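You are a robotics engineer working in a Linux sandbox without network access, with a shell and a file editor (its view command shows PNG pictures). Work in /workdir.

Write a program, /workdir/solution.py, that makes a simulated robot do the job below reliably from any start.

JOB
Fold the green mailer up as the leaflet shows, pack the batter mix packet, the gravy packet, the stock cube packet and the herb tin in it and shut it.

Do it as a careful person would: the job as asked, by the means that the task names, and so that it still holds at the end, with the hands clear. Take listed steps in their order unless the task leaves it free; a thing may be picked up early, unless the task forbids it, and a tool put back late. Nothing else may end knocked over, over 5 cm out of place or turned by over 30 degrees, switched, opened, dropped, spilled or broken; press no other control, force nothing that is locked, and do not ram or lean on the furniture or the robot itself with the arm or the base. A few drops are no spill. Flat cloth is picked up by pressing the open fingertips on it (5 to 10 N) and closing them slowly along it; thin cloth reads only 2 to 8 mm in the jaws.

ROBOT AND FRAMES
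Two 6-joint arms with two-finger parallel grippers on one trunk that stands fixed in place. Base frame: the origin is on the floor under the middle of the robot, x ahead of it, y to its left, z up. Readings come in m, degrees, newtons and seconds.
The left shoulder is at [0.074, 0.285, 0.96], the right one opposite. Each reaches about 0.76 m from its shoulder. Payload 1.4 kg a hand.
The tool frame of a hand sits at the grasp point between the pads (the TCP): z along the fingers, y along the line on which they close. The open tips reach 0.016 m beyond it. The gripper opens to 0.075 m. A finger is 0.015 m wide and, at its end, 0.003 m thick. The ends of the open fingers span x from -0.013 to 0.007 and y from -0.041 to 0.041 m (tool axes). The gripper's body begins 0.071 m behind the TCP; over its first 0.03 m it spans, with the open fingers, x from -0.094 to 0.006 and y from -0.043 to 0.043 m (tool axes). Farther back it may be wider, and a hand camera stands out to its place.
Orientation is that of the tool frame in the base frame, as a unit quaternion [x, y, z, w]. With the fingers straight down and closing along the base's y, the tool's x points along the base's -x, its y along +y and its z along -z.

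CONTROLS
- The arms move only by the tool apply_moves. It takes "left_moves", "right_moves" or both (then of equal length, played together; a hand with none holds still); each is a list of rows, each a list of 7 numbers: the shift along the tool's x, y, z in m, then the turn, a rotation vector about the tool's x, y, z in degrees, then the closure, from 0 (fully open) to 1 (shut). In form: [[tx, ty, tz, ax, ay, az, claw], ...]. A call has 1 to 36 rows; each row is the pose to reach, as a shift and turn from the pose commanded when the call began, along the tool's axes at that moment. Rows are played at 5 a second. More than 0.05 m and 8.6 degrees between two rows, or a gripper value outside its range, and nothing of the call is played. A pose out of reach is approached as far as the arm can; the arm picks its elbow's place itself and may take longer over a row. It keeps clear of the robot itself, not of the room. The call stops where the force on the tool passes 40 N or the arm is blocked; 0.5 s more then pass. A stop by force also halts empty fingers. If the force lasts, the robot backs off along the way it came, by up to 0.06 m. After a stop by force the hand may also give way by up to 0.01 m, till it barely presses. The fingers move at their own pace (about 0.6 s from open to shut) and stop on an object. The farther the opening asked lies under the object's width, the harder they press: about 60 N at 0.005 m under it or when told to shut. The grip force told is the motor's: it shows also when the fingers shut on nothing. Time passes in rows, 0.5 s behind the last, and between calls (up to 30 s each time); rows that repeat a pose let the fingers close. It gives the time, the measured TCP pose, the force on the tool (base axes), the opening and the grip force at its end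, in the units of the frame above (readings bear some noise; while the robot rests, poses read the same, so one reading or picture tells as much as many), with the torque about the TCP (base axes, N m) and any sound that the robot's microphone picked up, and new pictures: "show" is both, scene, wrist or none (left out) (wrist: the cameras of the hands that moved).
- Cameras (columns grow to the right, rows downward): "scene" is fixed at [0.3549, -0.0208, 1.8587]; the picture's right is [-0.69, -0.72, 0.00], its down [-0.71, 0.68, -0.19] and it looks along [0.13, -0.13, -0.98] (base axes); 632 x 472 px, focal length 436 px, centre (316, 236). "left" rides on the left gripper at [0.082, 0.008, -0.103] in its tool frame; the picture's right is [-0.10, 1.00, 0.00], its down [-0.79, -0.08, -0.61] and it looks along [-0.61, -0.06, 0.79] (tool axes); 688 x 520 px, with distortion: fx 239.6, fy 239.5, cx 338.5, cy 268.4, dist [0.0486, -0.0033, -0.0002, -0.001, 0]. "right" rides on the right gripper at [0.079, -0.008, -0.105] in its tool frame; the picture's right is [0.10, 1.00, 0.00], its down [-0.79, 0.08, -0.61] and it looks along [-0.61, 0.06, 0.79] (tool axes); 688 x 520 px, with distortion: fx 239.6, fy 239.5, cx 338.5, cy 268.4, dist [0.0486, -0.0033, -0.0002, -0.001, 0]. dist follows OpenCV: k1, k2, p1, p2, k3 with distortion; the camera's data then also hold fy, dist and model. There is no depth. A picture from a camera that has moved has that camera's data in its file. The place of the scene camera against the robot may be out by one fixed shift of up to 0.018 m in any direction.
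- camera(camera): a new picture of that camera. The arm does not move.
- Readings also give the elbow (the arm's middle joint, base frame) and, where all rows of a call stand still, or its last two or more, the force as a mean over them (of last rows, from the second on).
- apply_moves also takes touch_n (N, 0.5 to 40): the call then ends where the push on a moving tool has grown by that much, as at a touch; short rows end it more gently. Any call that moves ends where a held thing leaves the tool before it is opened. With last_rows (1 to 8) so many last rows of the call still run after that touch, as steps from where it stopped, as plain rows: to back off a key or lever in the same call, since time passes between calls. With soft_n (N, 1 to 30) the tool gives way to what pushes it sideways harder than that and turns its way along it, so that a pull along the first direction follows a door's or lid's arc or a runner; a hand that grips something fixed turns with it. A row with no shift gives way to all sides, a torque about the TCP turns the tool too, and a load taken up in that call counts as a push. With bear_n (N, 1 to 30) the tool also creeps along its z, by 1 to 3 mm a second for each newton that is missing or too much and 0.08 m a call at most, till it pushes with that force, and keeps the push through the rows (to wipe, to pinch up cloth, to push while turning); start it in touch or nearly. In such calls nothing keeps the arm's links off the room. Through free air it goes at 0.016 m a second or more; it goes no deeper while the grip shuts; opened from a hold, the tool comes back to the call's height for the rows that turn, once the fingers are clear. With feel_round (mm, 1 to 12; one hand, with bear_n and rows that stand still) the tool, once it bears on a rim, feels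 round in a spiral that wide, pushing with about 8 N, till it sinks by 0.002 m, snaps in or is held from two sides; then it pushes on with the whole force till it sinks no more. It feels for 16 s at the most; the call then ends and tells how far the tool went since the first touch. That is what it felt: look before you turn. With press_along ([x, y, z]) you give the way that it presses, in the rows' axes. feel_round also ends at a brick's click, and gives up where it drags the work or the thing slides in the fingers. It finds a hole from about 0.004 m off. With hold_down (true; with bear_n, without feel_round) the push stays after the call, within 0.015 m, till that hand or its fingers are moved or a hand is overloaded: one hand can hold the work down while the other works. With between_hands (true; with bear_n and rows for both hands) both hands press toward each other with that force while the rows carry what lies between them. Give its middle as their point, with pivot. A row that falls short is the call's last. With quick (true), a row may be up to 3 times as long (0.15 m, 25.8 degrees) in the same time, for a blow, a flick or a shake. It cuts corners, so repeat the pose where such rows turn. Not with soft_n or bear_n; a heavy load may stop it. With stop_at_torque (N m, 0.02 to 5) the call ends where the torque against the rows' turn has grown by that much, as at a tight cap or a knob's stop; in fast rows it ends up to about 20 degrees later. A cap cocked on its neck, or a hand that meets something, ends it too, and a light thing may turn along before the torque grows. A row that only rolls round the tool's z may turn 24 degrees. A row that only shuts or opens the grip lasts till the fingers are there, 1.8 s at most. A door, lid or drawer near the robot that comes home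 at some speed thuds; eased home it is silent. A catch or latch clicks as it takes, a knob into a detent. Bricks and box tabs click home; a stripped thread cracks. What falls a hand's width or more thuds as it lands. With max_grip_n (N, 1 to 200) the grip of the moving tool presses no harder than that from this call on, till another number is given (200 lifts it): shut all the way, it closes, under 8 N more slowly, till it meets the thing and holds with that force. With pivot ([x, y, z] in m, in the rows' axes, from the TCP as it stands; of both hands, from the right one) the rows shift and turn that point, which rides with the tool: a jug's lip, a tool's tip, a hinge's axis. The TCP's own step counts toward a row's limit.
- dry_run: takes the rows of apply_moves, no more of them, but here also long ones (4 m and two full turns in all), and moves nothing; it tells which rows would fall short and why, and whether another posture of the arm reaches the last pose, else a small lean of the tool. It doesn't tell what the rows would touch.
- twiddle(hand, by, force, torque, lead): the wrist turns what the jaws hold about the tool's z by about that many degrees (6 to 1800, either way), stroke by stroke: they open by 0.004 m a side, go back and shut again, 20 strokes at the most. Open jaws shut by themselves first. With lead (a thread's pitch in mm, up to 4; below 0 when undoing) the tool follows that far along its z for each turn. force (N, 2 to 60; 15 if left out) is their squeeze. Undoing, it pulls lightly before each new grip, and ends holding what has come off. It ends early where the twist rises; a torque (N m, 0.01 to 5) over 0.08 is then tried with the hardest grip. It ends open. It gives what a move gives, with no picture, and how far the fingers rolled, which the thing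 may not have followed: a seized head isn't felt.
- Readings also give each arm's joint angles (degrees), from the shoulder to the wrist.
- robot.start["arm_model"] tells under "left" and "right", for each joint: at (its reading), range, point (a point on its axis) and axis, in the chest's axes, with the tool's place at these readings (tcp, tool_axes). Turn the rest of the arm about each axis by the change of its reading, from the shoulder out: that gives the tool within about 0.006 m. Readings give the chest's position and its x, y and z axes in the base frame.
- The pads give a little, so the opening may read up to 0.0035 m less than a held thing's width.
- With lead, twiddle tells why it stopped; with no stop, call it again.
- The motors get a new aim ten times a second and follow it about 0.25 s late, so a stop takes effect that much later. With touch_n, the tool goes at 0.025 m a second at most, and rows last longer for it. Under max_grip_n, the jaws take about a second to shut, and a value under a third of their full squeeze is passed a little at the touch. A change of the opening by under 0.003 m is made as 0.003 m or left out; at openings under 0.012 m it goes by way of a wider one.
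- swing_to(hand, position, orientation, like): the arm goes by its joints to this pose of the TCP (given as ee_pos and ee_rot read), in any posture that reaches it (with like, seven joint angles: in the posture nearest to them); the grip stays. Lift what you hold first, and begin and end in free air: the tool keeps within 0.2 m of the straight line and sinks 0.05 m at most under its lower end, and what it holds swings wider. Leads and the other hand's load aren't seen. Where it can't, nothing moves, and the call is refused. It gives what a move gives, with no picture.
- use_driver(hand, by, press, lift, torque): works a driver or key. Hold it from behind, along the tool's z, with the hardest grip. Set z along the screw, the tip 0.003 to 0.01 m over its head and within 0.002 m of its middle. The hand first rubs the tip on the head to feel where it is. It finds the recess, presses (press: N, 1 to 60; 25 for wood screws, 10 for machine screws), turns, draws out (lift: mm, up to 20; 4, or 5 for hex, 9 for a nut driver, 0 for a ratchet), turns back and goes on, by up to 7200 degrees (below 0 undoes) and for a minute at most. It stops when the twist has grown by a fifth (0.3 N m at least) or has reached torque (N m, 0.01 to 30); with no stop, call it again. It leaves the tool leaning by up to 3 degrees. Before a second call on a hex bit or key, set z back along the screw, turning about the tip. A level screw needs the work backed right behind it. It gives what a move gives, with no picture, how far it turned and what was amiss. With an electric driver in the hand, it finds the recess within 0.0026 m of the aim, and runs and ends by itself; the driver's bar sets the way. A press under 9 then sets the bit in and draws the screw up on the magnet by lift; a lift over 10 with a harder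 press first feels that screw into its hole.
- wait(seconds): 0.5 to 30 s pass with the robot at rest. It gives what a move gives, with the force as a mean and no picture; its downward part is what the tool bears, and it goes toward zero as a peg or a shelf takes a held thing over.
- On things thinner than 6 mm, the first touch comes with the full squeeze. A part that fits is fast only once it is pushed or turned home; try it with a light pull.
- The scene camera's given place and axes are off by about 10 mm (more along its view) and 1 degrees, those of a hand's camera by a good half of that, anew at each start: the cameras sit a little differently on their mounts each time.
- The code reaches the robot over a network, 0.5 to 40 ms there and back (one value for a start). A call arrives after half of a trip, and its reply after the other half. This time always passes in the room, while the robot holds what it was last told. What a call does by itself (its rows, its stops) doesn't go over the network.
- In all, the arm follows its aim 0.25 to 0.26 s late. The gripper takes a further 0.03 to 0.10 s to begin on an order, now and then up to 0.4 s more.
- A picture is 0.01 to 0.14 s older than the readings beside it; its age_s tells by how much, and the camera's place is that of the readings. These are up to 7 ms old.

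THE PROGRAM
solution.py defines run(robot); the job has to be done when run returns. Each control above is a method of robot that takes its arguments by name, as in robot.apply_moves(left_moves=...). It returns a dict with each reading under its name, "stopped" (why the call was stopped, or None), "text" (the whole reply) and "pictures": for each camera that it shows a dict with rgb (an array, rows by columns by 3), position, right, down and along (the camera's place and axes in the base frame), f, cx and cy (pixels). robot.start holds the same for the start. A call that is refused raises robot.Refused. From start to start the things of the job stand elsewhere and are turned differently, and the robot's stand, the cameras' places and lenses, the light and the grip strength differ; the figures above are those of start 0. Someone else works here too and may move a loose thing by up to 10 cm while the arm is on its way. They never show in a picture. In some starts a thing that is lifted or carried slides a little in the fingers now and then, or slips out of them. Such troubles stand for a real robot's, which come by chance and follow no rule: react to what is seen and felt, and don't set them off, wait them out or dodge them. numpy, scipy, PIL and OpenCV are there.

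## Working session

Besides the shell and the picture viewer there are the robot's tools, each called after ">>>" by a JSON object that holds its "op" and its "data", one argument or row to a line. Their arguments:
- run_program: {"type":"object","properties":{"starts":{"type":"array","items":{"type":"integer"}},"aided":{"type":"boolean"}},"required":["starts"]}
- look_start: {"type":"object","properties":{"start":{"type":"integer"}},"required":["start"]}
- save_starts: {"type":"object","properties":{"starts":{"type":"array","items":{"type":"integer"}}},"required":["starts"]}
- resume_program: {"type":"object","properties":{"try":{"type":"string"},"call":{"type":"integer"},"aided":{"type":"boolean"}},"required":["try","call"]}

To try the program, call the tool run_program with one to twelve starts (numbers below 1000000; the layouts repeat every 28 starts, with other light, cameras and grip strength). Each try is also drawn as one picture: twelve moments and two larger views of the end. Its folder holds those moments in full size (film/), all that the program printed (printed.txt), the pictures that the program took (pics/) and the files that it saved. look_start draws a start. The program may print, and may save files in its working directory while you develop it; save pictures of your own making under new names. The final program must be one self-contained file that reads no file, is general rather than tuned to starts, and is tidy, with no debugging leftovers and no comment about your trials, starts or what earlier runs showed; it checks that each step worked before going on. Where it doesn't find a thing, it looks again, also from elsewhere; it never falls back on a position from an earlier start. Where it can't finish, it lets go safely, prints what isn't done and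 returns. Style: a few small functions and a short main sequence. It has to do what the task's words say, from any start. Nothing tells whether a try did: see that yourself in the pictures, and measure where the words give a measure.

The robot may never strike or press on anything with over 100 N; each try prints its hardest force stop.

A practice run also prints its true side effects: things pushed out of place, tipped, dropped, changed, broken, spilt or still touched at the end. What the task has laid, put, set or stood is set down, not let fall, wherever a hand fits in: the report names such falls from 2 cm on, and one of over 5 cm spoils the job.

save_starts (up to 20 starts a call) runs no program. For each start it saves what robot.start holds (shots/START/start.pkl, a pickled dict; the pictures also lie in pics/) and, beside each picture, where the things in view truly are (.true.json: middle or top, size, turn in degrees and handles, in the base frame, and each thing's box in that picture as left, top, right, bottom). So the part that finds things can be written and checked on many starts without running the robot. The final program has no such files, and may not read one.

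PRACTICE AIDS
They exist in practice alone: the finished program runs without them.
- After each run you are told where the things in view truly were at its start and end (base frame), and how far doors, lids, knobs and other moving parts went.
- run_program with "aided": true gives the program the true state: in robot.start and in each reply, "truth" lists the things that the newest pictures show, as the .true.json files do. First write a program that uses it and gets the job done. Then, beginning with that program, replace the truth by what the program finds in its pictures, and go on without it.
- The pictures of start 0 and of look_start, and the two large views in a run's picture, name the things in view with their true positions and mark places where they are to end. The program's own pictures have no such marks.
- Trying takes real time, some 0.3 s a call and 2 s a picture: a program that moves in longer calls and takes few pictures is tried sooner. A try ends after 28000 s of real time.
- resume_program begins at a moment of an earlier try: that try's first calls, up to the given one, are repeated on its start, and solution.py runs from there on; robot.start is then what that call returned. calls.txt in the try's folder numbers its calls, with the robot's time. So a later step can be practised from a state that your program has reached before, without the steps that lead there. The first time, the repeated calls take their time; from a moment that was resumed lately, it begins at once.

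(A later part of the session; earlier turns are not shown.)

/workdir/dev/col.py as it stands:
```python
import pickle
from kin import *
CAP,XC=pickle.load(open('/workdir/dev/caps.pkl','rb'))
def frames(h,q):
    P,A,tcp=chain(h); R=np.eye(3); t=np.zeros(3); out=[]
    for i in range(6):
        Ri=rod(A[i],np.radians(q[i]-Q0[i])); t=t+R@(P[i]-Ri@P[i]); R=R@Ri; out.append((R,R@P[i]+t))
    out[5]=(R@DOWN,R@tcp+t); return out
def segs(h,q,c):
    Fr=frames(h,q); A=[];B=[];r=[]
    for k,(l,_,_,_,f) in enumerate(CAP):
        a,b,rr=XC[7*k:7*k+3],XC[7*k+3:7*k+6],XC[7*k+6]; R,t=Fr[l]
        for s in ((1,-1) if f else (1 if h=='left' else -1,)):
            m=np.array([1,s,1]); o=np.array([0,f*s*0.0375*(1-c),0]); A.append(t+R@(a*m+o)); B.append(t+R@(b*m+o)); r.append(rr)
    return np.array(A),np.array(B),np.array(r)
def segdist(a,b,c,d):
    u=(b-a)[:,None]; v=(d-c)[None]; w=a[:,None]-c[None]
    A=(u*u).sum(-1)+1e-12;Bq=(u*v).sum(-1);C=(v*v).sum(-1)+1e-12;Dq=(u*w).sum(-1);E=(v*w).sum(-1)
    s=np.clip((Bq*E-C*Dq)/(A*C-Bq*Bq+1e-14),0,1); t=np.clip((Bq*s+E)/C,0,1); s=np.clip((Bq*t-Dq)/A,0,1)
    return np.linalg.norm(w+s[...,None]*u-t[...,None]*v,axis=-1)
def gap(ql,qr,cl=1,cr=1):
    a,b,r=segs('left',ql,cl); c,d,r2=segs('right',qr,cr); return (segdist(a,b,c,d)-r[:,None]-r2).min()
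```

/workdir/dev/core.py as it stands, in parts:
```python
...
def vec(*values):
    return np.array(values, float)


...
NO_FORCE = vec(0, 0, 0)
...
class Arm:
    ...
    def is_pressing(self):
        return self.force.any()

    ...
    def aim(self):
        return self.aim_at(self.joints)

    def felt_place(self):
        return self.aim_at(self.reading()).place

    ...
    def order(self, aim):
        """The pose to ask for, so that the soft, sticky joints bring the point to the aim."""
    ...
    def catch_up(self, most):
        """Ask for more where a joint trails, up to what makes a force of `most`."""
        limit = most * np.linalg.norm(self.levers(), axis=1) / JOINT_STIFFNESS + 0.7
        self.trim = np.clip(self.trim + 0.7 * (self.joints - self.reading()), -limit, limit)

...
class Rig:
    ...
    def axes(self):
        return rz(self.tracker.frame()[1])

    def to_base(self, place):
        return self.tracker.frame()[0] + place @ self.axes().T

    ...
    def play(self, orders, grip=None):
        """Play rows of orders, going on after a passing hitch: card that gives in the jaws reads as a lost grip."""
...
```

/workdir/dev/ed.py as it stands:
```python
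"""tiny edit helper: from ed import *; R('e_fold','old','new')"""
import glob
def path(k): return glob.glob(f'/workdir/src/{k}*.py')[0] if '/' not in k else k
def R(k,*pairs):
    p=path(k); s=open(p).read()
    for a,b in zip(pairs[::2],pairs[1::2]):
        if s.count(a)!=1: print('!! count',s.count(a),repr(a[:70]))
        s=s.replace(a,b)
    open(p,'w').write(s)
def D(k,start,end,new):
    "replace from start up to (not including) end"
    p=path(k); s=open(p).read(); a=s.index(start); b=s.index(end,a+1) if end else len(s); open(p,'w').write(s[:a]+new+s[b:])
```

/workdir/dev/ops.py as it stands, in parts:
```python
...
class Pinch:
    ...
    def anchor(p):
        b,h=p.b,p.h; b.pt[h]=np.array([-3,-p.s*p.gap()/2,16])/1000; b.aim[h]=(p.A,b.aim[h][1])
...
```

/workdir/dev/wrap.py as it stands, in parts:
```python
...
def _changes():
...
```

>>> {"op": "run_program", "data": {
  "starts": [0,7,13,20],
  "aided": true
}}

```text
start 0: the program ran to its end; ended at 808 s after 565 calls; force stops 0; side effects: kit box front is still touched; picture: runs/115_start0/film.png
truly, at the start (base frame, m): green mailer middle [0.436, 0.118, 0.741], turned -87.0 degrees; batter mix packet middle [0.554, -0.396, 0.755], turned -133.0 degrees; green mailer inside top [0.44, 0.118, 0.743], turned -87.0 degrees; gravy packet middle [0.502, -0.343, 0.754], turned -138.0 degrees; stock cube packet middle [0.45, -0.29, 0.753], turned -134.0 degrees; herb tin middle [0.399, -0.238, 0.754], turned -139.0 degrees; green mailer right front ear middle [0.345, -0.021, 0.741], turned to -0.0 degrees (shut 90.0, open 0.0); green mailer front wall middle [0.337, 0.113, 0.741], turned to 0.0 degrees (shut 90.0, open 0.0); green mailer right outer wall middle [0.443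, -0.023, 0.741], turned to 0.0 degrees (shut 90.0, open 0.0); green mailer right wall top middle [0.445, -0.059, 0.741], turned to 0.0 degrees (shut 90.0, open 0.0); green mailer right inner wall middle [0.446, -0.094, 0.741], turned to 0.0 degrees (shut 90.0, open 0.0); green mailer left front ear middle [0.332, 0.248, 0.741], turned to -0.0 degrees (shut 90.0, open 0.0); green mailer right back ear middle [0.54, -0.012, 0.741], turned to 0.0 degrees (shut 90.0, open 0.0); green mailer left outer wall middle [0.429, 0.259, 0.741], turned to 0.0 degrees (shut 90.0, open 0.0); green mailer back wall middle [0.535, 0.123, 0.741], turned to -0.0 degrees (shut 90.0, open 0.0); green mailer left wall top middle [0.428, 0.295, 0.741], turned to 0.0 degrees (shut 90.0, open 0.0)
truly, at the end (base frame, m): green mailer middle [0.386, 0.191, 0.742], turned -91.0 degrees; batter mix packet middle [0.554, -0.396, 0.755], turned -133.0 degrees; green mailer inside top [0.39, 0.191, 0.743], turned -91.0 degrees; gravy packet middle [0.502, -0.343, 0.754], turned -138.0 degrees; stock cube packet middle [0.45, -0.29, 0.753], turned -134.0 degrees; herb tin middle [0.399, -0.238, 0.754], turned -139.0 degrees; green mailer front wall middle [0.319, 0.192, 0.774], turned to 88.7 degrees (shut 90.0, open 0.0); green mailer left front ear middle [0.35, 0.297, 0.773], turned to 88.2 degrees (shut 90.0, open 0.0); green mailer right inner wall middle [0.384, 0.051, 0.824], turned to 51.8 degrees (shut 90.0, open 0.0); green mailer left outer wall middle [0.388, 0.332, 0.742], turned to 0.6 degrees (shut 90.0, open 0.0); green mailer left back ear middle [0.429, 0.296, 0.777], turned to 87.3 degrees (shut 90.0, open 0.0); green mailer right wall top middle [0.383, 0.037, 0.792], turned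 to 19.9 degrees (shut 90.0, open 0.0); green mailer left wall top middle [0.389, 0.367, 0.742], turned to -0.0 degrees (shut 90.0, open 0.0); green mailer back wall middle [0.457, 0.189, 0.774], turned to 81.7 degrees (shut 90.0, open 0.0); green mailer right lid wing middle [0.463, 0.071, 0.873], turned to 27.1 degrees (shut 90.0, open 0.0); green mailer right outer wall middle [0.384, 0.06, 0.765], turned to 47.2 degrees (shut 90.0, open 0.0)
truly, parts that move: green mailer right front ear turns from 90 (shut) to 0 (open) degrees: -0 at the start, -58 to 156.5 on the way, 88.5 at the end; green mailer front wall turns from 90 (shut) to 0 (open) degrees: 0 at the start, 0 to 155 on the way, 88.7 at the end; green mailer right outer wall turns from 90 (shut) to 0 (open) degrees: 0 at the start, -0.1 to 90.5 on the way, 47.2 at the end; green mailer right wall top turns from 90 (shut) to 0 (open) degrees: 0 at the start, -0.1 to 55.5 on the way, 19.9 at the end; green mailer right inner wall turns from 90 (shut) to 0 (open) degrees: 0 at the start, -0.1 to 107.2 on the way, 51.8 at the end; green mailer left front ear turns from 90 (shut) to 0 (open) degrees: -0 at the start, -58 to 154.2 on the way, 88.2 at the end; green mailer right back ear turns from 90 (shut) to 0 (open) degrees: 0 at the start, -56.4 to 145.7 on the way, 83.9 at the end; green mailer left outer wall turns from 90 (shut) to 0 (open) degrees: 0 at the start, 0 to 0.7 on the way, 0.6 at the end
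== #565 straighten_back 3 t=808 real=1577

start 7: the program ran to its end; ended at 740 s after 536 calls; force stops 0; side effects: kit box front is still touched; picture: runs/115_start7/film.png
truly, at the start (base frame, m): green mailer middle [0.451, 0.272, 0.741], turned -142.0 degrees; batter mix packet middle [0.659, -0.172, 0.755], turned -89.0 degrees; green mailer inside top [0.453, 0.269, 0.743], turned -142.0 degrees; gravy packet middle [0.585, -0.17, 0.754], turned -94.0 degrees; stock cube packet middle [0.511, -0.167, 0.753], turned -90.0 degrees; herb tin middle [0.437, -0.164, 0.754], turned -95.0 degrees; green mailer right inner wall middle [0.283, 0.141, 0.741], turned to 0.0 degrees (shut 90.0, open 0.0); green mailer right wall top middle [0.311, 0.163, 0.741], turned to 0.0 degrees (shut 90.0, open 0.0); green mailer right outer wall middle [0.339, 0.185, 0.741], turned to 0.0 degrees (shut 90.0, open 0.0); green mailer right back ear middle [0.404, 0.112, 0.741], turned to 0.0 degrees (shut 90.0, open 0.0); green mailer right front ear middle [0.284, 0.266, 0.741], turned to -0.0 degrees (shut 90.0, open 0.0); green mailer right lid wing middle [0.477, 0.042, 0.741], turned to 0.0 degrees (shut 90.0, open 0.0); green mailer back wall middle [0.512, 0.194, 0.741], turned to -0.0 degrees (shut 90.0, open 0.0); green mailer front wall middle [0.39, 0.35, 0.741], turned to 0.0 degrees (shut 90.0, open 0.0); green mailer lid middle [0.572, 0.117, 0.741], turned to 0.0 degrees (shut 90.0, open 0.0); pot stand frame middle [0.555, -0.565, 0.749], turned -90.0 degrees
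truly, at the end (base frame, m): green mailer middle [0.39, 0.188, 0.742], turned -92.0 degrees; batter mix packet middle [0.659, -0.172, 0.755], turned -89.0 degrees; green mailer inside top [0.394, 0.188, 0.743], turned -92.0 degrees; gravy packet middle [0.585, -0.17, 0.754], turned -94.0 degrees; stock cube packet middle [0.511, -0.167, 0.753], turned -90.0 degrees; herb tin middle [0.437, -0.164, 0.754], turned -95.0 degrees; green mailer front wall middle [0.322, 0.191, 0.774], turned to 87.8 degrees (shut 90.0, open 0.0); green mailer left front ear middle [0.357, 0.296, 0.774], turned to 86.3 degrees (shut 90.0, open 0.0); green mailer right inner wall middle [0.384, 0.042, 0.818], turned to 56.6 degrees (shut 90.0, open 0.0); green mailer left back ear middle [0.434, 0.293, 0.775], turned to 87.1 degrees (shut 90.0, open 0.0); green mailer left outer wall middle [0.396, 0.329, 0.742], turned to 0.3 degrees (shut 90.0, open 0.0); green mailer right wall top middle [0.383, 0.029, 0.787], turned to 21.7 degrees (shut 90.0, open 0.0); green mailer left wall top middle [0.398, 0.365, 0.742], turned to -0.0 degrees (shut 90.0, open 0.0); green mailer back wall middle [0.459, 0.185, 0.774], turned to 85.8 degrees (shut 90.0, open 0.0); green mailer right lid wing middle [0.461, 0.064, 0.873], turned to 3.2 degrees (shut 90.0, open 0.0); green mailer right front ear middle [0.348, 0.085, 0.774], turned to 90.4 degrees (shut 90.0, open 0.0)
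truly, parts that move: green mailer right inner wall turns from 90 (shut) to 0 (open) degrees: 0 at the start, 0 to 120.6 on the way, 56.6 at the end; green mailer right wall top turns from 90 (shut) to 0 (open) degrees: 0 at the start, 0 to 66 on the way, 21.7 at the end; green mailer right outer wall turns from 90 (shut) to 0 (open) degrees: 0 at the start, 0 to 90.4 on the way, 43.9 at the end; green mailer right back ear turns from 90 (shut) to 0 (open) degrees: 0 at the start, -56.9 to 145.4 on the way, 83.9 at the end; green mailer right front ear turns from 90 (shut) to 0 (open) degrees: -0 at the start, -52.6 to 153.5 on the way, 90.4 at the end; green mailer right lid wing turns from 90 (shut) to 0 (open) degrees: 0 at the start, -3.3 to 6.9 on the way, 3.2 at the end; green mailer back wall turns from 90 (shut) to 0 (open) degrees: -0 at the start, -0 to 156.3 on the way, 85.8 at the end; green mailer front wall turns from 90 (shut) to 0 (open) degrees: 0 at the start, 0 to 153.5 on the way, 87.8 at the end
== #536 fold_side right 3 t=740 real=1464

start 13: the program ran to its end; ended at 363 s after 261 calls; force stops 1, the hardest at 40 N; side effects: kit box left front ear is still touched; picture: runs/115_start13/film.png
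truly, at the start (base frame, m): green mailer middle [0.454, 0.107, 0.741], turned -37.0 degrees; batter mix packet middle [0.509, -0.339, 0.755], turned 94.0 degrees; green mailer inside top [0.457, 0.11, 0.743], turned -37.0 degrees; gravy packet middle [0.583, -0.337, 0.754], turned 89.0 degrees; stock cube packet middle [0.657, -0.336, 0.753], turned 93.0 degrees; herb tin middle [0.731, -0.334, 0.754], turned 88.0 degrees; green mailer left front ear middle [0.288, 0.111, 0.741], turned to -0.0 degrees (shut 90.0, open 0.0); green mailer front wall middle [0.394, 0.029, 0.741], turned to 0.0 degrees (shut 90.0, open 0.0); green mailer left outer wall middle [0.342, 0.193, 0.741], turned to 0.0 degrees (shut 90.0, open 0.0); green mailer left wall top middle [0.314, 0.215, 0.741], turned to 0.0 degrees (shut 90.0, open 0.0); green mailer left inner wall middle [0.286, 0.236, 0.741], turned to 0.0 degrees (shut 90.0, open 0.0); green mailer right front ear middle [0.502, -0.052, 0.741], turned to -0.0 degrees (shut 90.0, open 0.0); green mailer left back ear middle [0.407, 0.267, 0.741], turned to 0.0 degrees (shut 90.0, open 0.0); green mailer right outer wall middle [0.566, 0.022, 0.741], turned to 0.0 degrees (shut 90.0, open 0.0); green mailer back wall middle [0.515, 0.186, 0.741], turned to -0.0 degrees (shut 90.0, open 0.0); green mailer right wall top middle [0.595, 0.0, 0.741], turned to 0.0 degrees (shut 90.0, open 0.0)
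truly, at the end (base frame, m): green mailer middle [0.273, 0.117, 0.741], turned -64.0 degrees; batter mix packet middle [0.509, -0.339, 0.755], turned 94.0 degrees; green mailer inside top [0.277, 0.119, 0.743], turned -64.0 degrees; gravy packet middle [0.583, -0.337, 0.754], turned 89.0 degrees; stock cube packet middle [0.657, -0.336, 0.753], turned 93.0 degrees; herb tin middle [0.731, -0.334, 0.754], turned 88.0 degrees; green mailer front wall middle [0.214, 0.088, 0.774], turned to 91.9 degrees (shut 90.0, open 0.0); green mailer lid middle [0.34, 0.149, 0.871], turned to 0.4 degrees (shut 90.0, open 0.0); green mailer left lid wing middle [0.286, 0.258, 0.873], turned to 0.2 degrees (shut 90.0, open 0.0); green mailer right lid wing middle [0.393, 0.04, 0.873], turned to 0.0 degrees (shut 90.0, open 0.0); green mailer tuck flap middle [0.344, 0.152, 0.965], turned to 0.2 degrees (shut 90.0, open 0.0); green mailer left front ear middle [0.164, 0.212, 0.772], turned to 16.8 degrees (shut 90.0, open 0.0); green mailer right front ear middle [0.256, -0.036, 0.773], turned to -34.5 degrees (shut 90.0, open 0.0); green mailer right inner wall middle [0.366, -0.074, 0.742], turned to -0.0 degrees (shut 90.0, open 0.0); green mailer right wall top middle [0.351, -0.042, 0.742], turned to 0.5 degrees (shut 90.0, open 0.0); green mailer right outer wall middle [0.335, -0.01, 0.741], turned to -0.0 degrees (shut 90.0, open 0.0)
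truly, parts that move: green mailer left front ear turns from 90 (shut) to 0 (open) degrees: -0 at the start, -68.1 to 20.8 on the way, 16.8 at the end; green mailer front wall turns from 90 (shut) to 0 (open) degrees: 0 at the start, 0 to 158.1 on the way, 91.9 at the end; green mailer left outer wall turns from 90 (shut) to 0 (open) degrees: 0 at the start, -0.8 to 0.2 on the way, -0.8 at the end; green mailer left wall top turns from 90 (shut) to 0 (open) degrees: 0 at the start, 0 to 0.1 on the way, -0 at the end; green mailer left inner wall turns from 90 (shut) to 0 (open) degrees: 0 at the start, 0 to 0 on the way, -0 at the end; green mailer right front ear turns from 90 (shut) to 0 (open) degrees: -0 at the start, -68.1 to 0.2 on the way, -34.5 at the end; green mailer left back ear turns from 90 (shut) to 0 (open) degrees: 0 at the start, -31.7 to 0.2 on the way, -13.5 at the end; green mailer right outer wall turns from 90 (shut) to 0 (open) degrees: 0 at the start, 0 to 7.1 on the way, -0 at the end
Stopped in lift_lid: stopped in row 3 (right hand): the force on the tool passed its limit at 40 N (the readings are from after the stop); the commanded pose is now the measured one
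Stopped in carry_to_spot: out of reach, approached as far as the arm can: row 1 (row 1: the arm would meet the robot's body; short by 0.007 m and 3.0 degrees)
Stopped in carry_to_spot: out of reach, approached as far as the arm can: row 1 (row 1: the arm would meet the robot's body; short by 0.008 m and 3.0 degrees)
Stopped in carry_to_spot: out of reach, approached as far as the arm can: row 1 (row 1: the arm would meet the robot's body; short by 0.008 m and 3.0 degrees)
EXC Stopped("out of reach, approached as far as the arm can: row 1 (row 1: the arm would meet the robot's body; short by 0.006 m and 4.0 degrees)") [('travel', 789), ('move', 745), ('move', 920), ('pl

start 20: the program ran to its end; ended at 476 s after 339 calls; force stops 0; side effects: kit box left front ear is still touched; picture: runs/115_start20/film.png
truly, at the start (base frame, m): green mailer middle [0.34, 0.195, 0.741], turned -93.0 degrees; batter mix packet middle [0.244, -0.121, 0.755], turned -1.0 degrees; green mailer inside top [0.344, 0.195, 0.743], turned -93.0 degrees; gravy packet middle [0.239, -0.195, 0.754], turned -7.0 degrees; stock cube packet middle [0.233, -0.269, 0.753], turned -2.0 degrees; herb tin middle [0.227, -0.343, 0.754], turned -8.0 degrees; green mailer right front ear middle [0.235, 0.066, 0.741], turned to -0.0 degrees (shut 90.0, open 0.0); green mailer right outer wall middle [0.333, 0.054, 0.741], turned to 0.0 degrees (shut 90.0, open 0.0); green mailer right wall top middle [0.331, 0.019, 0.741], turned to 0.0 degrees (shut 90.0, open 0.0); green mailer right inner wall middle [0.329, -0.017, 0.741], turned to 0.0 degrees (shut 90.0, open 0.0); small steel tray middle [0.236, -0.229, 0.746], turned -5.0 degrees; green mailer front wall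 middle [0.242, 0.201, 0.741], turned to 0.0 degrees (shut 90.0, open 0.0); green mailer right back ear middle [0.431, 0.055, 0.741], turned to 0.0 degrees (shut 90.0, open 0.0); green mailer back wall middle [0.439, 0.19, 0.741], turned to -0.0 degrees (shut 90.0, open 0.0); green mailer right lid wing middle [0.531, 0.063, 0.741], turned to 0.0 degrees (shut 90.0, open 0.0); green mailer left front ear middle [0.25, 0.335, 0.741], turned to -0.0 degrees (shut 90.0, open 0.0)
truly, at the end (base frame, m): green mailer middle [0.301, 0.228, 0.741], turned -67.0 degrees; batter mix packet middle [0.244, -0.121, 0.755], turned -1.0 degrees; green mailer inside top [0.305, 0.229, 0.743], turned -67.0 degrees; gravy packet middle [0.239, -0.195, 0.754], turned -7.0 degrees; stock cube packet middle [0.233, -0.269, 0.753], turned -2.0 degrees; green mailer left lid wing middle [0.303, 0.357, 0.873], turned to 24.7 degrees (shut 90.0, open 0.0); green mailer right lid wing middle [0.405, 0.14, 0.873], turned to 0.1 degrees (shut 90.0, open 0.0); green mailer right front ear middle [0.272, 0.075, 0.771], turned to -36.4 degrees (shut 90.0, open 0.0); green mailer right inner wall middle [0.383, 0.032, 0.742], turned to -0.0 degrees (shut 90.0, open 0.0); green mailer left front ear middle [0.174, 0.317, 0.772], turned to -27.9 degrees (shut 90.0, open 0.0); green mailer right wall top middle [0.37, 0.065, 0.742], turned to 0.4 degrees (shut 90.0, open 0.0); green mailer left wall top middle [0.233, 0.391, 0.742], turned to 0.0 degrees (shut 90.0, open 0.0); green mailer left back ear middle [0.327, 0.378, 0.774], turned to -37.4 degrees (shut 90.0, open 0.0); green mailer right outer wall middle [0.356, 0.098, 0.741], turned to -0.0 degrees (shut 90.0, open 0.0); green mailer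 left outer wall middle [0.247, 0.358, 0.742], turned to 0.0 degrees (shut 90.0, open 0.0); green mailer left inner wall middle [0.219, 0.423, 0.742], turned to 0.0 degrees (shut 90.0, open 0.0)
truly, parts that move: green mailer right front ear turns from 90 (shut) to 0 (open) degrees: -0 at the start, -70.3 to -0 on the way, -36.4 at the end; green mailer right outer wall turns from 90 (shut) to 0 (open) degrees: 0 at the start, 0 to 4.8 on the way, -0 at the end; green mailer right wall top turns from 90 (shut) to 0 (open) degrees: 0 at the start, 0 to 0.4 on the way, 0.4 at the end; green mailer right inner wall turns from 90 (shut) to 0 (open) degrees: 0 at the start, 0 to 0 on the way, -0 at the end; green mailer front wall turns from 90 (shut) to 0 (open) degrees: 0 at the start, 0 to 158.8 on the way, 86.3 at the end; green mailer right back ear turns from 90 (shut) to 0 (open) degrees: 0 at the start, -75 to 3.3 on the way, -37.4 at the end; green mailer back wall turns from 90 (shut) to 0 (open) degrees: -0 at the start, -0.1 to 161.5 on the way, 161.5 at the end; green mailer right lid wing turns from 90 (shut) to 0 (open) degrees: 0 at the start, 0 to 0.1 on the way, 0.1 at the end
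Stopped in carry_to_spot: out of reach, approached as far as the arm can: row 1 (row 1: the arm would meet the robot's body; short by 0.006 m and 6.0 degrees)
Stopped in carry_to_spot: out of reach, approached as far as the arm can: row 1 (row 1: the arm would meet the robot's body; short by 0.004 m and 3.0 degrees)
Stopped in carry_to_spot: out of reach, approached as far as the arm can: row 1 (row 1: the arm would meet the robot's body; short by 0.003 m and 3.0 degrees)
== #339 carry_to_spot 3 t=476 real=745
```

```bash
cd /workdir; awk '/STEP fold the back/,/carry_to_spot 1/' runs/115_start13/log.txt | cut -c1-190 | grep -v 'touch_down\|press_on'
```

```text
== #115 STEP fold the back wall t=165 real=238
== #115 raise_back 0 t=165 real=238
== #115 lift_lid 0 t=165 real=238
== #115 pinch_up_wing 0 t=165 real=238
#117 LOOK l 0.95 d(-1 -1 -1) err(0 5 1)
#122 pinch_up_wing l(-105 207 2) e(-2 -1 0) F(0 0 18) g75 
#123 grip l(-103 207 1) e(1 -1 -1) F(0 -1 19) g64 M+(-2 0 1 t0)
#124 pinch_up_wing l(-88 208 -2) e(4 0 -4) F(-4 0 18) g51 LW=51 
#125 grip l(-94 208 5) e(-2 0 2) F(-4 0 20) g73 LW=21
#126 pinch_up_wing l(-97 204 63) e(-6 -5 -9) F(-1 1 -1) g75 M+(2 -2 0 t0) 
#131 LOOK slr 0.90 at(387 168 -92) err(0 5 0) LW~19/21
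#133 LOOK r 0.91 d(2 1 -2) err(0 5 0)
#141 LOOK l 0.95 d(-3 -2 0) err(-1 7 -1)
#142 lift_lid l(-164 164 13) e(1 -6 -9) F(1 -2 1) g75 
#145 lift_lid l(-160 176 6) e(0 1 2) F(1 -2 2) g75 
#148 lift_lid l(-111 212 4) e(-3 0 0) F(-1 -3 2) g75 LW=28 
   !#152 stopped stopped in row 3 (right hand): the force on the tool passed its limit at 40 N (the readings are from after the
#152 lift_lid l(-106 125 140) e(0 0 0) F(0 -1 -2) g75 B=62 Lid=8 
#154 withdraw<let_go r(89 -22 74) e(2 -1 -5) F(1 0 -1) g0 M+(23 -45 8 t11) B=32 Lid=2 LW=23 
#155 travel<stand_back l(-169 -10 171) e(1 0 1) F(-1 1 0) g33 M+(-3 -55 10 t0) B=20 Lid=-1 
#159 LOOK slr 0.11 0.88 at(292 128 -73) err(1 5 1) B~19/20
#161 LOOK r 0.97 d(1 0 -1) err(1 4 1)
#169 LOOK l 0.84 d(0 -3 0) err(1 7 0)
#172 raise_back l(-80 189 16) e(-2 3 0) F(-1 1 -2) g0 M+(2 12 -6 t0) B=24 LW=33 
   !#178 the right forearm leant on something, up 
   !#179 the right forearm leant on something, up 
#182 swing l(-76 31 120) e(2 -9 0) F(1 0 1) g0 M+(-9 -29 17 t0) B=95 Lid=3 LW=22 
#183 swing l(-77 149 90) e(1 -3 2) F(0 0 1) g0 B=57 
#187 LOOK r 0.86 d(-8 -15 1) err(4 5 0)
#200 swing l(-74 -15 94) e(4 2 4) F(1 3 2) g0 M+(0 -3 1 t0) LFe=21 LW=2 
#210 raise_back l(-27 13 36) e(8 -6 7) F(-1 2 19) g0 B=147 Lid=-10 LBe=-25 RBe=-25 
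#212 raise_back l(-187 103 139) e(3 -1 2) F(0 1 0) g0 LBe=-14 LW=0 RBe=-14 
#215 travel<stand_back l(-170 -8 175) e(0 2 5) F(0 1 1) g0 F=92 LFe=17 
#219 LOOK slr 0.76 at(273 120 -64) err(0 3 0) B~87/149 Lid~-0/-13 LFe~-31/17 LBe~-1/-14 LW~22/0 RBe~-11/-14
== #219 STEP fold the ears in t=309 real=467
== #219 carry_to_spot 0 t=309 real=467
   !#220 left hand out of reach, approached as fa row 23 (row 23: the arm would meet the robot's body; short by 0.014 m and 8.0 degrees)
   !#222 left hand out of reach, approached as fa row 1 (row 1: the arm would meet the robot's body; short by 0.006 m and 3.0 degrees)
   !#224 left hand out of reach, approached as fa row 1 (row 1: the arm would meet the robot's body; short by 0.006 m and 3.0 degrees)
   !#226 left hand out of reach, approached as fa row 1 (row 1: the arm would meet the robot's body; short by 0.007 m and 3.0 degrees)
#227 travel<approach l(-39 -64 159) e(0 0 0) F(0 0 0) g38 Lid=0 
#232 LOOK slr 0.73 at(273 120 -64) err(0 3 0) B~88/149 LFe~-32/17 LBe~-0/-14 LW~9/0
== #232 carry_to_spot 1 t=328 real=496
```

```bash
cd /workdir; awk '/STEP fold the back/,/carry_to_spot 0/' runs/115_start20/log.txt | cut -c1-190 | grep -v 'touch_down\|press_on\|pinch_up_wing l\|LOOK [lr] '
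```

```text
== #151 STEP fold the back wall t=231 real=336
== #151 raise_back 0 t=231 real=336
== #151 lift_lid 0 t=231 real=336
== #151 pinch_up_wing 0 t=231 real=336
#159 grip l(-102 207 5) e(1 -2 3) F(-2 -1 21) g66 M+(-2 1 0 t0)
#161 grip l(-92 209 9) e(-2 1 7) F(-4 -1 20) g73 LW=20
#167 LOOK slr 0.71 at(361 223 -90) err(-1 -11 -1) LW~18/20
#178 lift_lid l(-163 168 19) e(2 -2 -3) F(1 -1 1) g75 
#181 lift_lid l(-162 177 5) e(-2 2 1) F(1 -1 1) g75 
#184 lift_lid l(-113 211 5) e(-5 -1 1) F(-1 -4 3) g75 LW=28 
#188 lift_lid l(-104 124 140) e(1 -1 5) F(-6 5 -2) g75 B=60 Lid=9 LW=32 
#190 lift_lid l(-189 185 49) e(-4 2 -3) F(2 -3 0) g75 B=27 Lid=0 LW=21 
#193 LOOK sl 0.65 at(362 222 -90) err(-1 -12 -1) B~27/27
#198 raise_back l(-81 190 24) e(-3 5 3) F(-3 3 -1) g0 M+(3 7 -3 t0) LW=47 
#208 swing l(-77 42 126) e(1 3 6) F(-1 5 6) g0 M+(-3 -11 5 t0) B=104 Lid=-4 LW=25 
#209 swing l(-78 150 86) e(0 -1 -2) F(0 -1 0) g0 B=61 Lid=2 
#225 swing l(-76 -19 89) e(2 -2 0) F(-2 2 0) g0 M+(-2 -11 3 t0) 
#235 raise_back l(-43 9 19) e(-8 -11 -10) F(-2 4 4) g0 M+(-10 -35 11 t0) B=130 
#237 raise_back l(-190 104 134) e(0 0 -3) F(0 0 -1) g0 
#240 travel<stand_back l(-171 -8 168) e(-1 2 -2) F(-1 1 0) g0 M+(1 -7 3 t0) 
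#244 LOOK slr 0.93 at(305 221 -71) err(0 -9 -1) B~76/130 LBe~-2/-1 RBe~-1/-1
== #244 raise_back 1 t=363 real=551
#257 raise_back l(-78 132 107) e(0 3 2) F(-2 2 0) g0 
   !#262 the right forearm leant on something, up 
   !#263 the right forearm leant on something, up 
   !#264 the right forearm leant on something, up 
#264 swing l(-79 47 123) e(-1 8 3) F(0 9 3) g0 M+(-1 -5 4 t0) B=102 Lid=-8 
   !#265 the right forearm leant on something, up 
#265 swing l(-78 152 88) e(0 1 0) F(-1 0 2) g0 B=75 Lid=-0 
#267 withdraw<raise_back r(83 -23 77) e(-1 3 -1) F(1 0 -1) g0 F=88 
#281 swing l(-78 -15 91) e(0 1 2) F(-2 2 1) g0 Lid=4 LFe=-28 
#291 raise_back l(-39 14 32) e(-4 -4 4) F(-10 3 28) g0 B=154 Lid=-9 LBe=-45 RBe=-45 
#293 raise_back l(-191 105 134) e(-1 1 -3) F(0 0 -1) g0 LBe=-37 RBe=-37 
#300 LOOK slr 0.88 at(300 219 -69) err(-1 -9 -2) B~91/162 Lid~0/-20 LBe~-41/-37 RBe~-35/-37
== #300 STEP fold the ears in t=438 real=682
== #300 carry_to_spot 0 t=438 real=682
```

```bash
cd /workdir; for s in 0 7 13 20; do echo S$s; grep 'press_on<hold_floor' runs/115_start$s/log.txt | awk 'NR%3==0' | cut -c1-100; done; grep -n '^15[0-2]' runs/115_start13/calls.txt | cut -c1-300; for s in 0 7; do  awk '/STEP fold the back/,/STEP fold the ears/' runs/115_start$s/log.txt | cut -c1-170 | grep  'swing\|raise_back\|LOOK s'; done
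```

```text
S0
#46 press_on<hold_floor r(24 35 2) e(2 2 -1) F(5 -2 25) g0 
#136 press_on<hold_floor r(90 -25 2) e(5 0 -1) F(3 -2 25) g0 
#180 press_on<hold_floor r(162 -24 1) e(2 1 -2) F(2 0 21) g0 
#213 press_on<hold_floor r(90 -27 2) e(5 -2 -1) F(3 -3 28) g0 
#237 press_on<hold_floor r(163 -22 1) e(3 3 -2) F(1 0 20) g0 
S7
#78 press_on<hold_floor r(24 34 0) e(2 1 -3) F(5 -3 23) g0 
#152 press_on<hold_floor r(89 -26 0) e(4 -1 -3) F(3 -2 25) g0 
#196 press_on<hold_floor r(163 -24 0) e(3 1 -3) F(1 -1 19) g0 
#229 press_on<hold_floor r(88 -26 2) e(3 -1 -1) F(3 -2 23) g0 
#253 press_on<hold_floor r(163 -24 -1) e(3 1 -4) F(2 -1 19) g0 
S13
#78 press_on<hold_floor r(25 31 -5) e(3 -2 -8) F(1 2 22) g0 
#139 press_on<hold_floor r(89 -28 -2) e(4 -3 -5) F(1 0 22) g0 
#167 press_on<hold_floor r(89 -29 0) e(4 -4 -3) F(2 -2 24) g0 
#193 press_on<hold_floor r(162 -28 -3) e(2 -3 -6) F(0 1 15) g0 
S20
#88 press_on<hold_floor r(25 28 -5) e(3 -5 -8) F(-1 2 21) g0 
#175 press_on<hold_floor r(87 -29 -2) e(2 -4 -5) F(0 0 22) g0 
#219 press_on<hold_floor r(163 -26 -2) e(3 -1 -5) F(0 1 18) g0 
#252 press_on<hold_floor r(88 -30 -1) e(3 -5 -4) F(1 -2 24) g0 
#275 press_on<hold_floor r(162 -27 -2) e(2 -2 -5) F(0 1 20) g0 
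150:150 220.2 s apply_moves
151:151 221.3 s apply_moves
152:152 222.6 s apply_moves
== #96 raise_back 0 t=155 real=219
#112 LOOK slr 0.92 at(394 179 -92) err(-1 11 1) LW~5/5
#128 LOOK slr 0.92 at(393 181 -91) err(-2 11 2) LW~23/24
#154 LOOK sl 0.90 at(394 181 -91) err(-1 11 2) B~27/28
#159 raise_back l(-85 188 23) e(-7 3 1) F(-3 3 -1) g0 M+(0 3 0 t0) B=25 LW=49 IK!1
#169 swing l(-74 46 132) e(4 6 12) F(-2 8 7) g0 M+(-4 -7 4 t0) Lid=-3 Tk=-4 LW=25 
#170 swing l(-81 152 87) e(-3 1 -1) F(-1 0 0) g1 B=61 Lid=2 
#172 withdraw<raise_back r(80 -20 84) e(-5 6 6) F(0 0 0) g0 Tk=-1 
#186 swing l(-78 -16 90) e(0 0 1) F(-1 3 1) g1 M+(-3 -11 4 t0) 
#196 raise_back l(-42 12 21) e(-7 -7 -8) F(-3 7 4) g1 M+(-7 -23 7 t0) B=136 LBe=-3 RBe=-3 
#198 raise_back l(-190 103 134) e(0 -1 -3) F(0 0 -1) g1 RBe=-1 
#205 LOOK slr 0.93 at(344 183 -73) err(-1 11 2) B~78/136 LBe~-3/-1 RBe~-1/-1
== #205 raise_back 1 t=320 real=470
#219 raise_back l(-77 128 106) e(1 1 0) F(-1 1 -2) g1 
#226 swing l(-79 46 123) e(-1 7 3) F(-5 7 5) g0 M+(-3 -6 4 t0) Lid=-6 
#227 swing l(-78 152 89) e(0 0 1) F(-1 0 1) g1 Lid=-0 
#243 swing l(-77 -15 91) e(1 2 1) F(-1 2 1) g1 Lid=4 
#253 raise_back l(-29 14 33) e(6 -4 6) F(-1 2 17) g0 B=150 Lid=2 LBe=-33 RBe=-33 
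#255 raise_back l(-190 103 135) e(0 -1 -2) F(1 1 -1) g1 LBe=-27 LW=21 RBe=-27 
#262 LOOK slr 0.77 at(336 184 -69) err(-2 10 2) B~91/156 LBe~-29/-27 RBe~-28/-27
== #128 raise_back 0 t=192 real=285
#144 LOOK slr 0.95 at(400 181 -96) err(9 4 1) LW~20/22
#170 LOOK sl 0.96 at(400 181 -96) err(9 4 1) B~22/22
#175 raise_back l(-85 187 23) e(-7 1 8) F(-3 1 -1) g0 M+(0 2 -1 t0) LW=56 IK!7
#185 swing l(-79 34 121) e(-1 -5 2) F(1 1 1) g0 M+(-6 -15 9 t0) Tk=-2 LW=30 IK!1
#186 swing l(-84 153 94) e(-6 2 6) F(-5 4 4) g0 IK!1
#187 withdraw<raise_back r(80 -24 5) e(-5 2 2) F(3 -1 8) g0 LW=33 
#188 withdraw<raise_back r(78 -21 83) e(-7 4 5) F(0 0 -1) g0 M+(4 -4 0 t0) B=55 LW=31 
#202 swing l(-79 -17 89) e(-1 -1 0) F(-1 2 0) g0 M+(0 -5 1 t0) Lid=4 
#212 raise_back l(-43 9 19) e(-8 -10 -10) F(-3 6 2) g0 M+(-8 -29 9 t0) B=136 Lid=1 LBe=-4 RBe=-4 
#214 raise_back l(-188 103 134) e(2 0 -3) F(-1 0 -1) g0 LBe=-1 RBe=-1 
#221 LOOK slr 0.90 at(345 186 -78) err(6 5 0) B~77/136 LBe~-3/-1 RBe~-2/-1
== #221 raise_back 1 t=322 real=495
#235 raise_back l(-77 129 104) e(1 2 -3) F(-1 2 -1) g0 
#242 swing l(-81 40 119) e(-3 0 -1) F(-1 4 1) g0 M+(-5 -9 6 t0) B=100 Lid=-3 
#243 swing l(-80 151 88) e(-2 0 0) F(-1 0 0) g0 B=77 Lid=-0 
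#259 swing l(-79 -16 90) e(-1 1 0) F(-1 2 0) g0 Lid=3 
#269 raise_back l(-38 13 32) e(-3 -5 4) F(-8 3 23) g0 F=85 B=150 LBe=-31 RBe=-31 
#271 raise_back l(-190 104 136) e(0 1 -1) F(0 0 -1) g0 LBe=-26 LW=23 RBe=-26 
#278 LOOK slr 0.93 at(336 187 -72) err(8 4 1) B~90/156 Lid~2/-6 LBe~-29/-26 RBe~-27/-26
```

```bash
cd /workdir; awk '/STEP fold the side/,0' runs/115_start7/log.txt | cut -c1-190 | grep -v 'touch_down\|press_on\|LOOK [lr] '
```

```text
== #423 STEP fold the side walls t=591 real=1015
== #423 fold_side right 0 t=591 real=1015
== #423 crease_side right 0 t=591 real=1015
#427 grip_front l(-46 -67 41) e(-1 1 -1) F(0 1 0) g38 
#428 grip l(-45 -66 41) e(0 2 -1) F(0 0 0) g2 M+(1 4 0 t0)
#429 grip_front l(-47 -66 40) e(-2 1 -2) F(-2 -1 13) g2 
#433 crease_side r(262 -38 9) e(1 -3 -2) F(0 0 0) g0 
#436 tip_up l(-44 -56 87) e(-1 -2 1) F(0 0 1) g2 M+(1 -2 0 t21) 
#438 crease_side r(225 -37 5) e(3 -2 -3) F(2 -1 1) g0 M+(-1 0 0 t20) 
#439 crease_side r(220 -37 23) e(0 -2 -1) F(1 1 -2) g0 l(-46 -79 40) e(-3 -4 -1) F(1 0 12) g2 M+(-2 -4 0 t0) RO=12 RT=7 RI=6 
#446 crease_side r(134 -6 109) e(1 4 1) F(2 -1 0) g30 RFe=89 RBe=86 RO=78 
#447 crease_side r(251 -28 128) e(1 2 -2) F(-1 0 -1) g0 RT=1 RI=1 
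#448 travel<stand_back r(202 -42 146) e(2 -2 -4) F(1 -1 0) g0 RO=38 
#450 LOOK sr 0.85 at(389 179 -93) err(7 3 0) RO~34/38
== #450 straighten_back 0 t=631 real=1118
#451 travel<approach r(194 100 128) e(4 -3 -7) F(0 -2 -1) g0 RBe=84 
#453 straighten_back r(134 109 99) e(4 -5 -6) F(2 -2 1) g0 
#458 straighten_back r(129 65 114) e(-1 2 1) F(0 2 0) g0 F=90 RBe=88 RW=5 RO=36 
#459 straighten_back r(201 94 130) e(1 6 -2) F(0 3 0) g0 B=92 RW=1 
#462 LOOK sr 0.79 at(389 179 -93) err(7 3 0) B~93/92
#465 roll_side r(257 -41 43) e(2 -6 -3) F(1 0 1) g0 
#483 roll_side r(87 -5 40) e(-16 7 11) F(-3 -2 6) g47 M+(-20 9 2 t0) F=88 RW=7 RO=89 RT=47 RI=100 
#484 squeeze_side r(77 -6 37) e(-26 4 9) F(0 -1 2) g33 M+(2 1 0 t0) B=80 
#485 grip r(81 -6 37) e(-22 4 9) F(0 0 2) g20 RI=113
#486 squeeze_side r(88 -10 37) e(-15 0 7) F(5 -2 3) g10 M+(3 -1 -1 t0) RT=59 RI=120 
#487 grip r(88 -10 35) e(-15 0 5) F(-1 0 0) g17 RT=55 RI=118
#489 squeeze_side r(91 -10 34) e(-12 0 -2) F(-5 1 -1) g17 
#490 grip r(90 -11 34) e(-13 -1 -2) F(-6 2 0) g8 M+(3 -1 -1 t0) RT=59 RI=121
#491 fold_side r(90 -11 33) e(-13 -1 3) F(-5 1 1) g8 
#494 withdraw<fold_side r(98 -11 103) e(-5 -1 -2) F(0 0 -1) g38 RBe=84 RO=52 RT=32 RI=71 
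#495 travel<stand_back r(199 -40 149) e(-1 0 -1) F(-2 1 0) g0 B=83 
#497 LOOK sr 0.76 at(397 193 -92) err(7 5 1) RO~45/52
== #497 fold_side right 1 t=691 real=1313
#500 roll_side r(205 -32 91) e(2 -5 -3) F(0 0 0) g75 
#509 roll_side r(88 -1 51) e(-16 11 23) F(0 -2 14) g56 B=92 RBe=123 RW=-3 RO=86 RT=18 RI=97 
#510 squeeze_side r(83 -5 55) e(-20 5 27) F(5 -2 8) g55 RT=8 RI=106 
#511 withdraw<fold_side r(84 -5 55) e(-19 5 27) F(4 -1 7) g55 
#513 withdraw<fold_side r(151 -8 103) e(-2 2 0) F(-1 2 -1) g75 RBe=88 RW=3 RO=45 RT=23 RI=66 
#514 travel<stand_back r(200 -39 148) e(0 1 -2) F(-1 0 0) g30 B=89 RI=60 
#516 LOOK sr 0.80 at(397 190 -92) err(7 2 1) RO~35/45
== #516 fold_side right 2 t=715 real=1385
#519 roll_side r(220 -40 84) e(1 -6 -2) F(1 1 1) g75 RO=40 
#529 roll_side r(94 -1 50) e(-10 11 21) F(2 -6 14) g62 RFe=133 RO=74 RT=10 RI=105 
#530 squeeze_side r(91 -4 48) e(-12 6 20) F(3 -2 6) g63 RT=12 RI=102 
#531 withdraw<fold_side r(91 -4 48) e(-12 6 20) F(3 -2 7) g63 
#533 withdraw<fold_side r(151 -6 102) e(-2 4 -1) F(-3 1 0) g75 RFe=90 RBe=84 RO=44 RT=22 RI=64 
#534 travel<stand_back r(201 -39 149) e(1 1 -1) F(-2 1 0) g19 B=86 RI=57 
#536 LOOK sr 0.82 at(398 190 -92) err(8 2 0) RO~35/44
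== #536 fold_side right 3 t=740 real=1464
```

```bash
cd /workdir; awk '/STEP fold the side/,0' runs/115_start0/log.txt | cut -c1-190 | grep -v 'touch_down\|press_on\|LOOK [lr] \|grip_front' | sed -n '8,60p'; echo; for r in 101 102 103 104; do grep -h 'roll_side\|squeeze_side\|heard' runs/${r}_start9/log.txt | cut -c1-170 | head -12; echo; done
```

```text
#428 crease_side r(221 -35 23) e(1 0 -1) F(1 1 -1) g0 l(-46 -77 40) e(-4 -5 -1) F(-1 1 14) g2 M+(-1 -4 0 t0) F=90 RO=12 RT=7 RI=6 
#435 crease_side r(134 -8 107) e(1 2 -1) F(3 -2 0) g30 RBe=87 RO=80 
#436 crease_side r(251 -26 130) e(1 4 0) F(0 -1 -1) g0 RT=1 RI=1 
#437 travel<stand_back r(203 -42 146) e(3 -2 -4) F(1 -2 0) g0 RO=39 
#439 LOOK sr 0.86 at(377 182 -91) err(-2 11 2) RO~37/39
== #439 straighten_back 0 t=641 real=1095
#440 travel<approach r(193 95 131) e(3 -3 -6) F(0 -3 -1) g0 RBe=84 
#442 straighten_back r(134 104 103) e(4 -4 -4) F(1 -3 0) g0 
#446 straighten_back r(131 67 114) e(1 3 1) F(1 3 0) g0 RBe=88 RW=4 
#447 straighten_back r(200 97 134) e(0 8 2) F(-1 3 0) g0 B=92 RW=1 
#450 LOOK sr 0.83 at(378 182 -92) err(-1 11 1) B~93/92
#453 roll_side r(260 -38 45) e(5 -3 -2) F(1 0 1) g0 
#471 roll_side r(79 -2 49) e(-24 10 20) F(-3 -3 10) g49 M+(-27 9 4 t0) RFe=92 RW=7 RO=89 RT=32 RI=97 
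#472 squeeze_side r(71 -2 49) e(-32 8 21) F(0 -1 4) g36 B=77 RI=102 
#473 withdraw<fold_side r(72 -2 49) e(-31 8 21) F(1 -2 5) g33 RI=106 
#475 withdraw<fold_side r(148 -8 103) e(-5 2 0) F(-2 2 -1) g75 M+(4 -1 -1 t0) RBe=84 RO=50 RT=27 RI=58 
#478 LOOK sr 0.83 at(386 208 -88) err(-1 14 2) RO~45/50
== #478 fold_side right 1 t=687 real=1223
== #478 straighten_back 0 t=687 real=1223
#481 straighten_back r(133 105 102) e(2 -5 -4) F(1 -4 0) g0 
#485 straighten_back r(132 67 118) e(2 5 5) F(1 3 1) g0 M+(0 0 0 t3) F=92 Lid=2 RW=10 
#486 straighten_back r(203 92 133) e(2 5 1) F(-1 2 0) g0 F=89 B=88 
#489 LOOK sr 0.67 at(386 207 -88) err(-1 13 2) B~90/88
#492 roll_side r(193 -32 84) e(3 -4 -3) F(0 2 1) g75 
#500 roll_side r(94 1 37) e(-10 12 9) F(1 -1 6) g61 M+(0 3 1 t0) RBe=112 RW=42 RO=76 RT=23 RI=96 
#501 squeeze_side r(93 0 38) e(-10 10 10) F(5 -3 1) g62 RW=54 RO=78 RT=13 RI=106 
#502 grip r(93 0 38) e(-10 10 10) F(3 -1 3) g62
#503 squeeze_side r(93 -8 41) e(-10 2 11) F(9 -4 3) g61 M+(2 -4 -2 t1) F=92 RFe=121 RBe=89 RW=26 RO=80 RT=9 
#504 grip r(110 -11 26) e(7 -1 -4) F(4 -2 1) g68 F=89 RFe=92 RBe=86 RO=65 RT=22 RI=65
#506 squeeze_side r(107 -11 33) e(4 -1 -3) F(-2 2 0) g68 RT=26 
#507 grip r(107 -10 33) e(4 0 -3) F(1 0 -1) g58 RO=69 RT=21 RI=68
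#508 grip r(107 -10 33) e(4 0 -3) F(1 -1 0) g56 RT=18
#509 squeeze_side r(112 -14 32) e(9 -4 2) F(5 -2 2) g47 RO=72 RT=22 RI=56 
#510 grip r(112 -13 29) e(9 -3 -1) F(4 -1 0) g54 RO=69 RI=58
#512 squeeze_side r(109 -13 34) e(6 -3 -2) F(-2 0 1) g54 
#513 grip r(108 -13 34) e(5 -3 -2) F(-1 1 0) g48 RO=73 RT=18 RI=52
#514 grip r(110 -12 46) e(7 -2 10) F(1 1 5) g38 RO=76 RT=14 RI=39
#515 squeeze_side r(120 -14 41) e(17 -4 11) F(6 -2 5) g38 RFe=88 RO=69 RT=25 RI=44 
#516 grip r(118 -13 34) e(15 -3 4) F(4 -3 2) g45 RO=67 RI=54
#518 squeeze_side r(113 -12 37) e(10 -2 1) F(1 1 3) g44 RT=21 RI=50 
#519 grip r(113 -12 37) e(10 -2 1) F(1 1 2) g44
#520 grip r(111 -11 47) e(8 -1 11) F(2 1 6) g38 RO=74 RT=16 RI=39
#521 squeeze_side r(120 -11 42) e(17 -1 12) F(5 -1 4) g38 RO=69 RT=25 RI=45 
#522 grip r(120 -11 35) e(17 -1 5) F(5 -2 3) g45 RO=66 RI=54
#524 squeeze_side r(110 -9 41) e(7 1 5) F(0 0 1) g45 RO=71 RT=19 RI=48 
#525 grip r(109 -9 41) e(6 1 5) F(1 -1 3) g43 RT=17
#528 withdraw<fold_side r(151 -6 113) e(-2 4 2) F(-2 2 0) g75 RBe=84 RO=50 RT=20 RI=52 
#529 travel<stand_back r(201 -39 149) e(1 1 -1) F(-2 1 0) g30 B=83 RO=46 
#531 LOOK sr 0.64 at(384 203 -89) err(-3 11 1) RW~4/25 RO~44/46
== #531 fold_side right 2 t=766 real=1461
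== #531 straighten_back 0 t=766 real=1461
#534 straighten_back r(136 101 101) e(4 -6 -6) F(1 -4 0) g0 
#538 straighten_back r(132 69 116) e(2 7 3) F(1 2 -1) g0 M+(0 1 1 t3) F=91 

== #406 before roll_side t=573 real=1012
#409 roll_side r(256 -38 45) e(2 -3 -2) F(0 1 0) g0 
#427 roll_side r(97 -2 34) e(-5 10 5) F(0 1 2) g48 
== #427 before squeeze_side t=597 real=1080
#428 squeeze_side r(94 -3 32) e(-9 9 7) F(3 0 1) g34 
#430 squeeze_side r(103 -4 32) e(0 8 5) F(3 0 2) g12 


   !#443 heard click, click

#428 squeeze_side r(94 -2 33) e(-9 8 5) F(2 0 1) g34 RI=49 
#430 squeeze_side r(106 -4 35) e(3 6 5) F(7 0 3) g12 RT=71 RI=109 
#433 squeeze_side r(103 -9 33) e(0 1 -3) F(-3 2 0) g19 RT=75 RI=93 
   !#436 heard click, click
#436 squeeze_side r(107 -12 32) e(4 -2 2) F(7 -3 2) g12 RT=82 RI=98 
#439 squeeze_side r(103 -10 35) e(0 0 -1) F(-3 2 1) g19 
== #492 before roll_side t=690 real=208
#495 roll_side l(-253 -35 50) e(0 0 -1) F(1 -1 1) g0 
#512 roll_side l(-105 -8 30) e(-2 3 1) F(2 0 4) g48 
#513 squeeze_side l(-97 -9 28) e(6 1 0) F(0 -1 2) g31 LI=55 
   !#515 heard click, click
#515 squeeze_side l(-108 -11 29) e(-5 -1 -1) F(-8 -2 2) g12 LT=80 LI=100 
```

```bash
cd /workdir; cp -r src src_115; cd dev; python3 - <<'E'
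from ed import *
R('d','''        self.force, self.trend, self.trim = NO_FORCE, np.zeros(6), np.zeros(6)
''','''        self.force, self.trend, self.trim, self.anchor = NO_FORCE, np.zeros(6), np.zeros(6), None
''','''    def row(self, order):''','''    def holding_against(self, push):
        """The aim that keeps the gripped mailer at the anchor: against a known push, and against its drift so far."""
        return self.aim()._replace(force=self.anchor.force - push * LEVEL)

    def resist_drift(self):
        drift = self.rig.to_base(self.felt_place()) - self.anchor.place
        more = -0.2 * (drift - np.clip(drift, -1, 1)) @ self.rig.axes() * LEVEL
        self.anchor = self.anchor._replace(force=np.clip(self.anchor.force + more, [-8, -8, -30], 8))

    def row(self, order):''',
'''        for arm in paths:
            arm.trim = arm.trim * bool(track or keep)
        for first in range(0, len(rows), track or len(rows)):
            self.play([{arm: arm.order(aim) for arm, aim in row.items()} for row in rows[first:][:track or None]], grip)
            for arm in paths if track else ():
                arm.catch_up(most)
''','''        for arm in paths:
            arm.trim, arm.anchor = arm.trim * bool(track or keep), None
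        holders = [arm for arm in self.arms.values() if arm.anchor]
        for first in range(0, len(rows), track or len(rows)):
            self.play([{**{arm: arm.order(aim) for arm, aim in row.items()},
                        **{arm: arm.order(arm.holding_against(row[arm.other].force)) for arm in holders}}
                       for row in rows[first:][:track or None]], grip)
            for arm in paths if track else ():
                arm.catch_up(most)
            for arm in holders:
                arm.resist_drift()
''')
R('a','UP = vec(0, 0, 1)\n','UP, LEVEL = vec(0, 0, 1), vec(1, 1, 0)\n')
R('/workdir/dev/wrap.py',"for a in orders[0])+_changes())","for a in s.arms.values() if a in orders[0] or a.is_pressing())+_changes())")
E
grep -n "anchor" ../src/*.py | wc -l
```

```text
7
```

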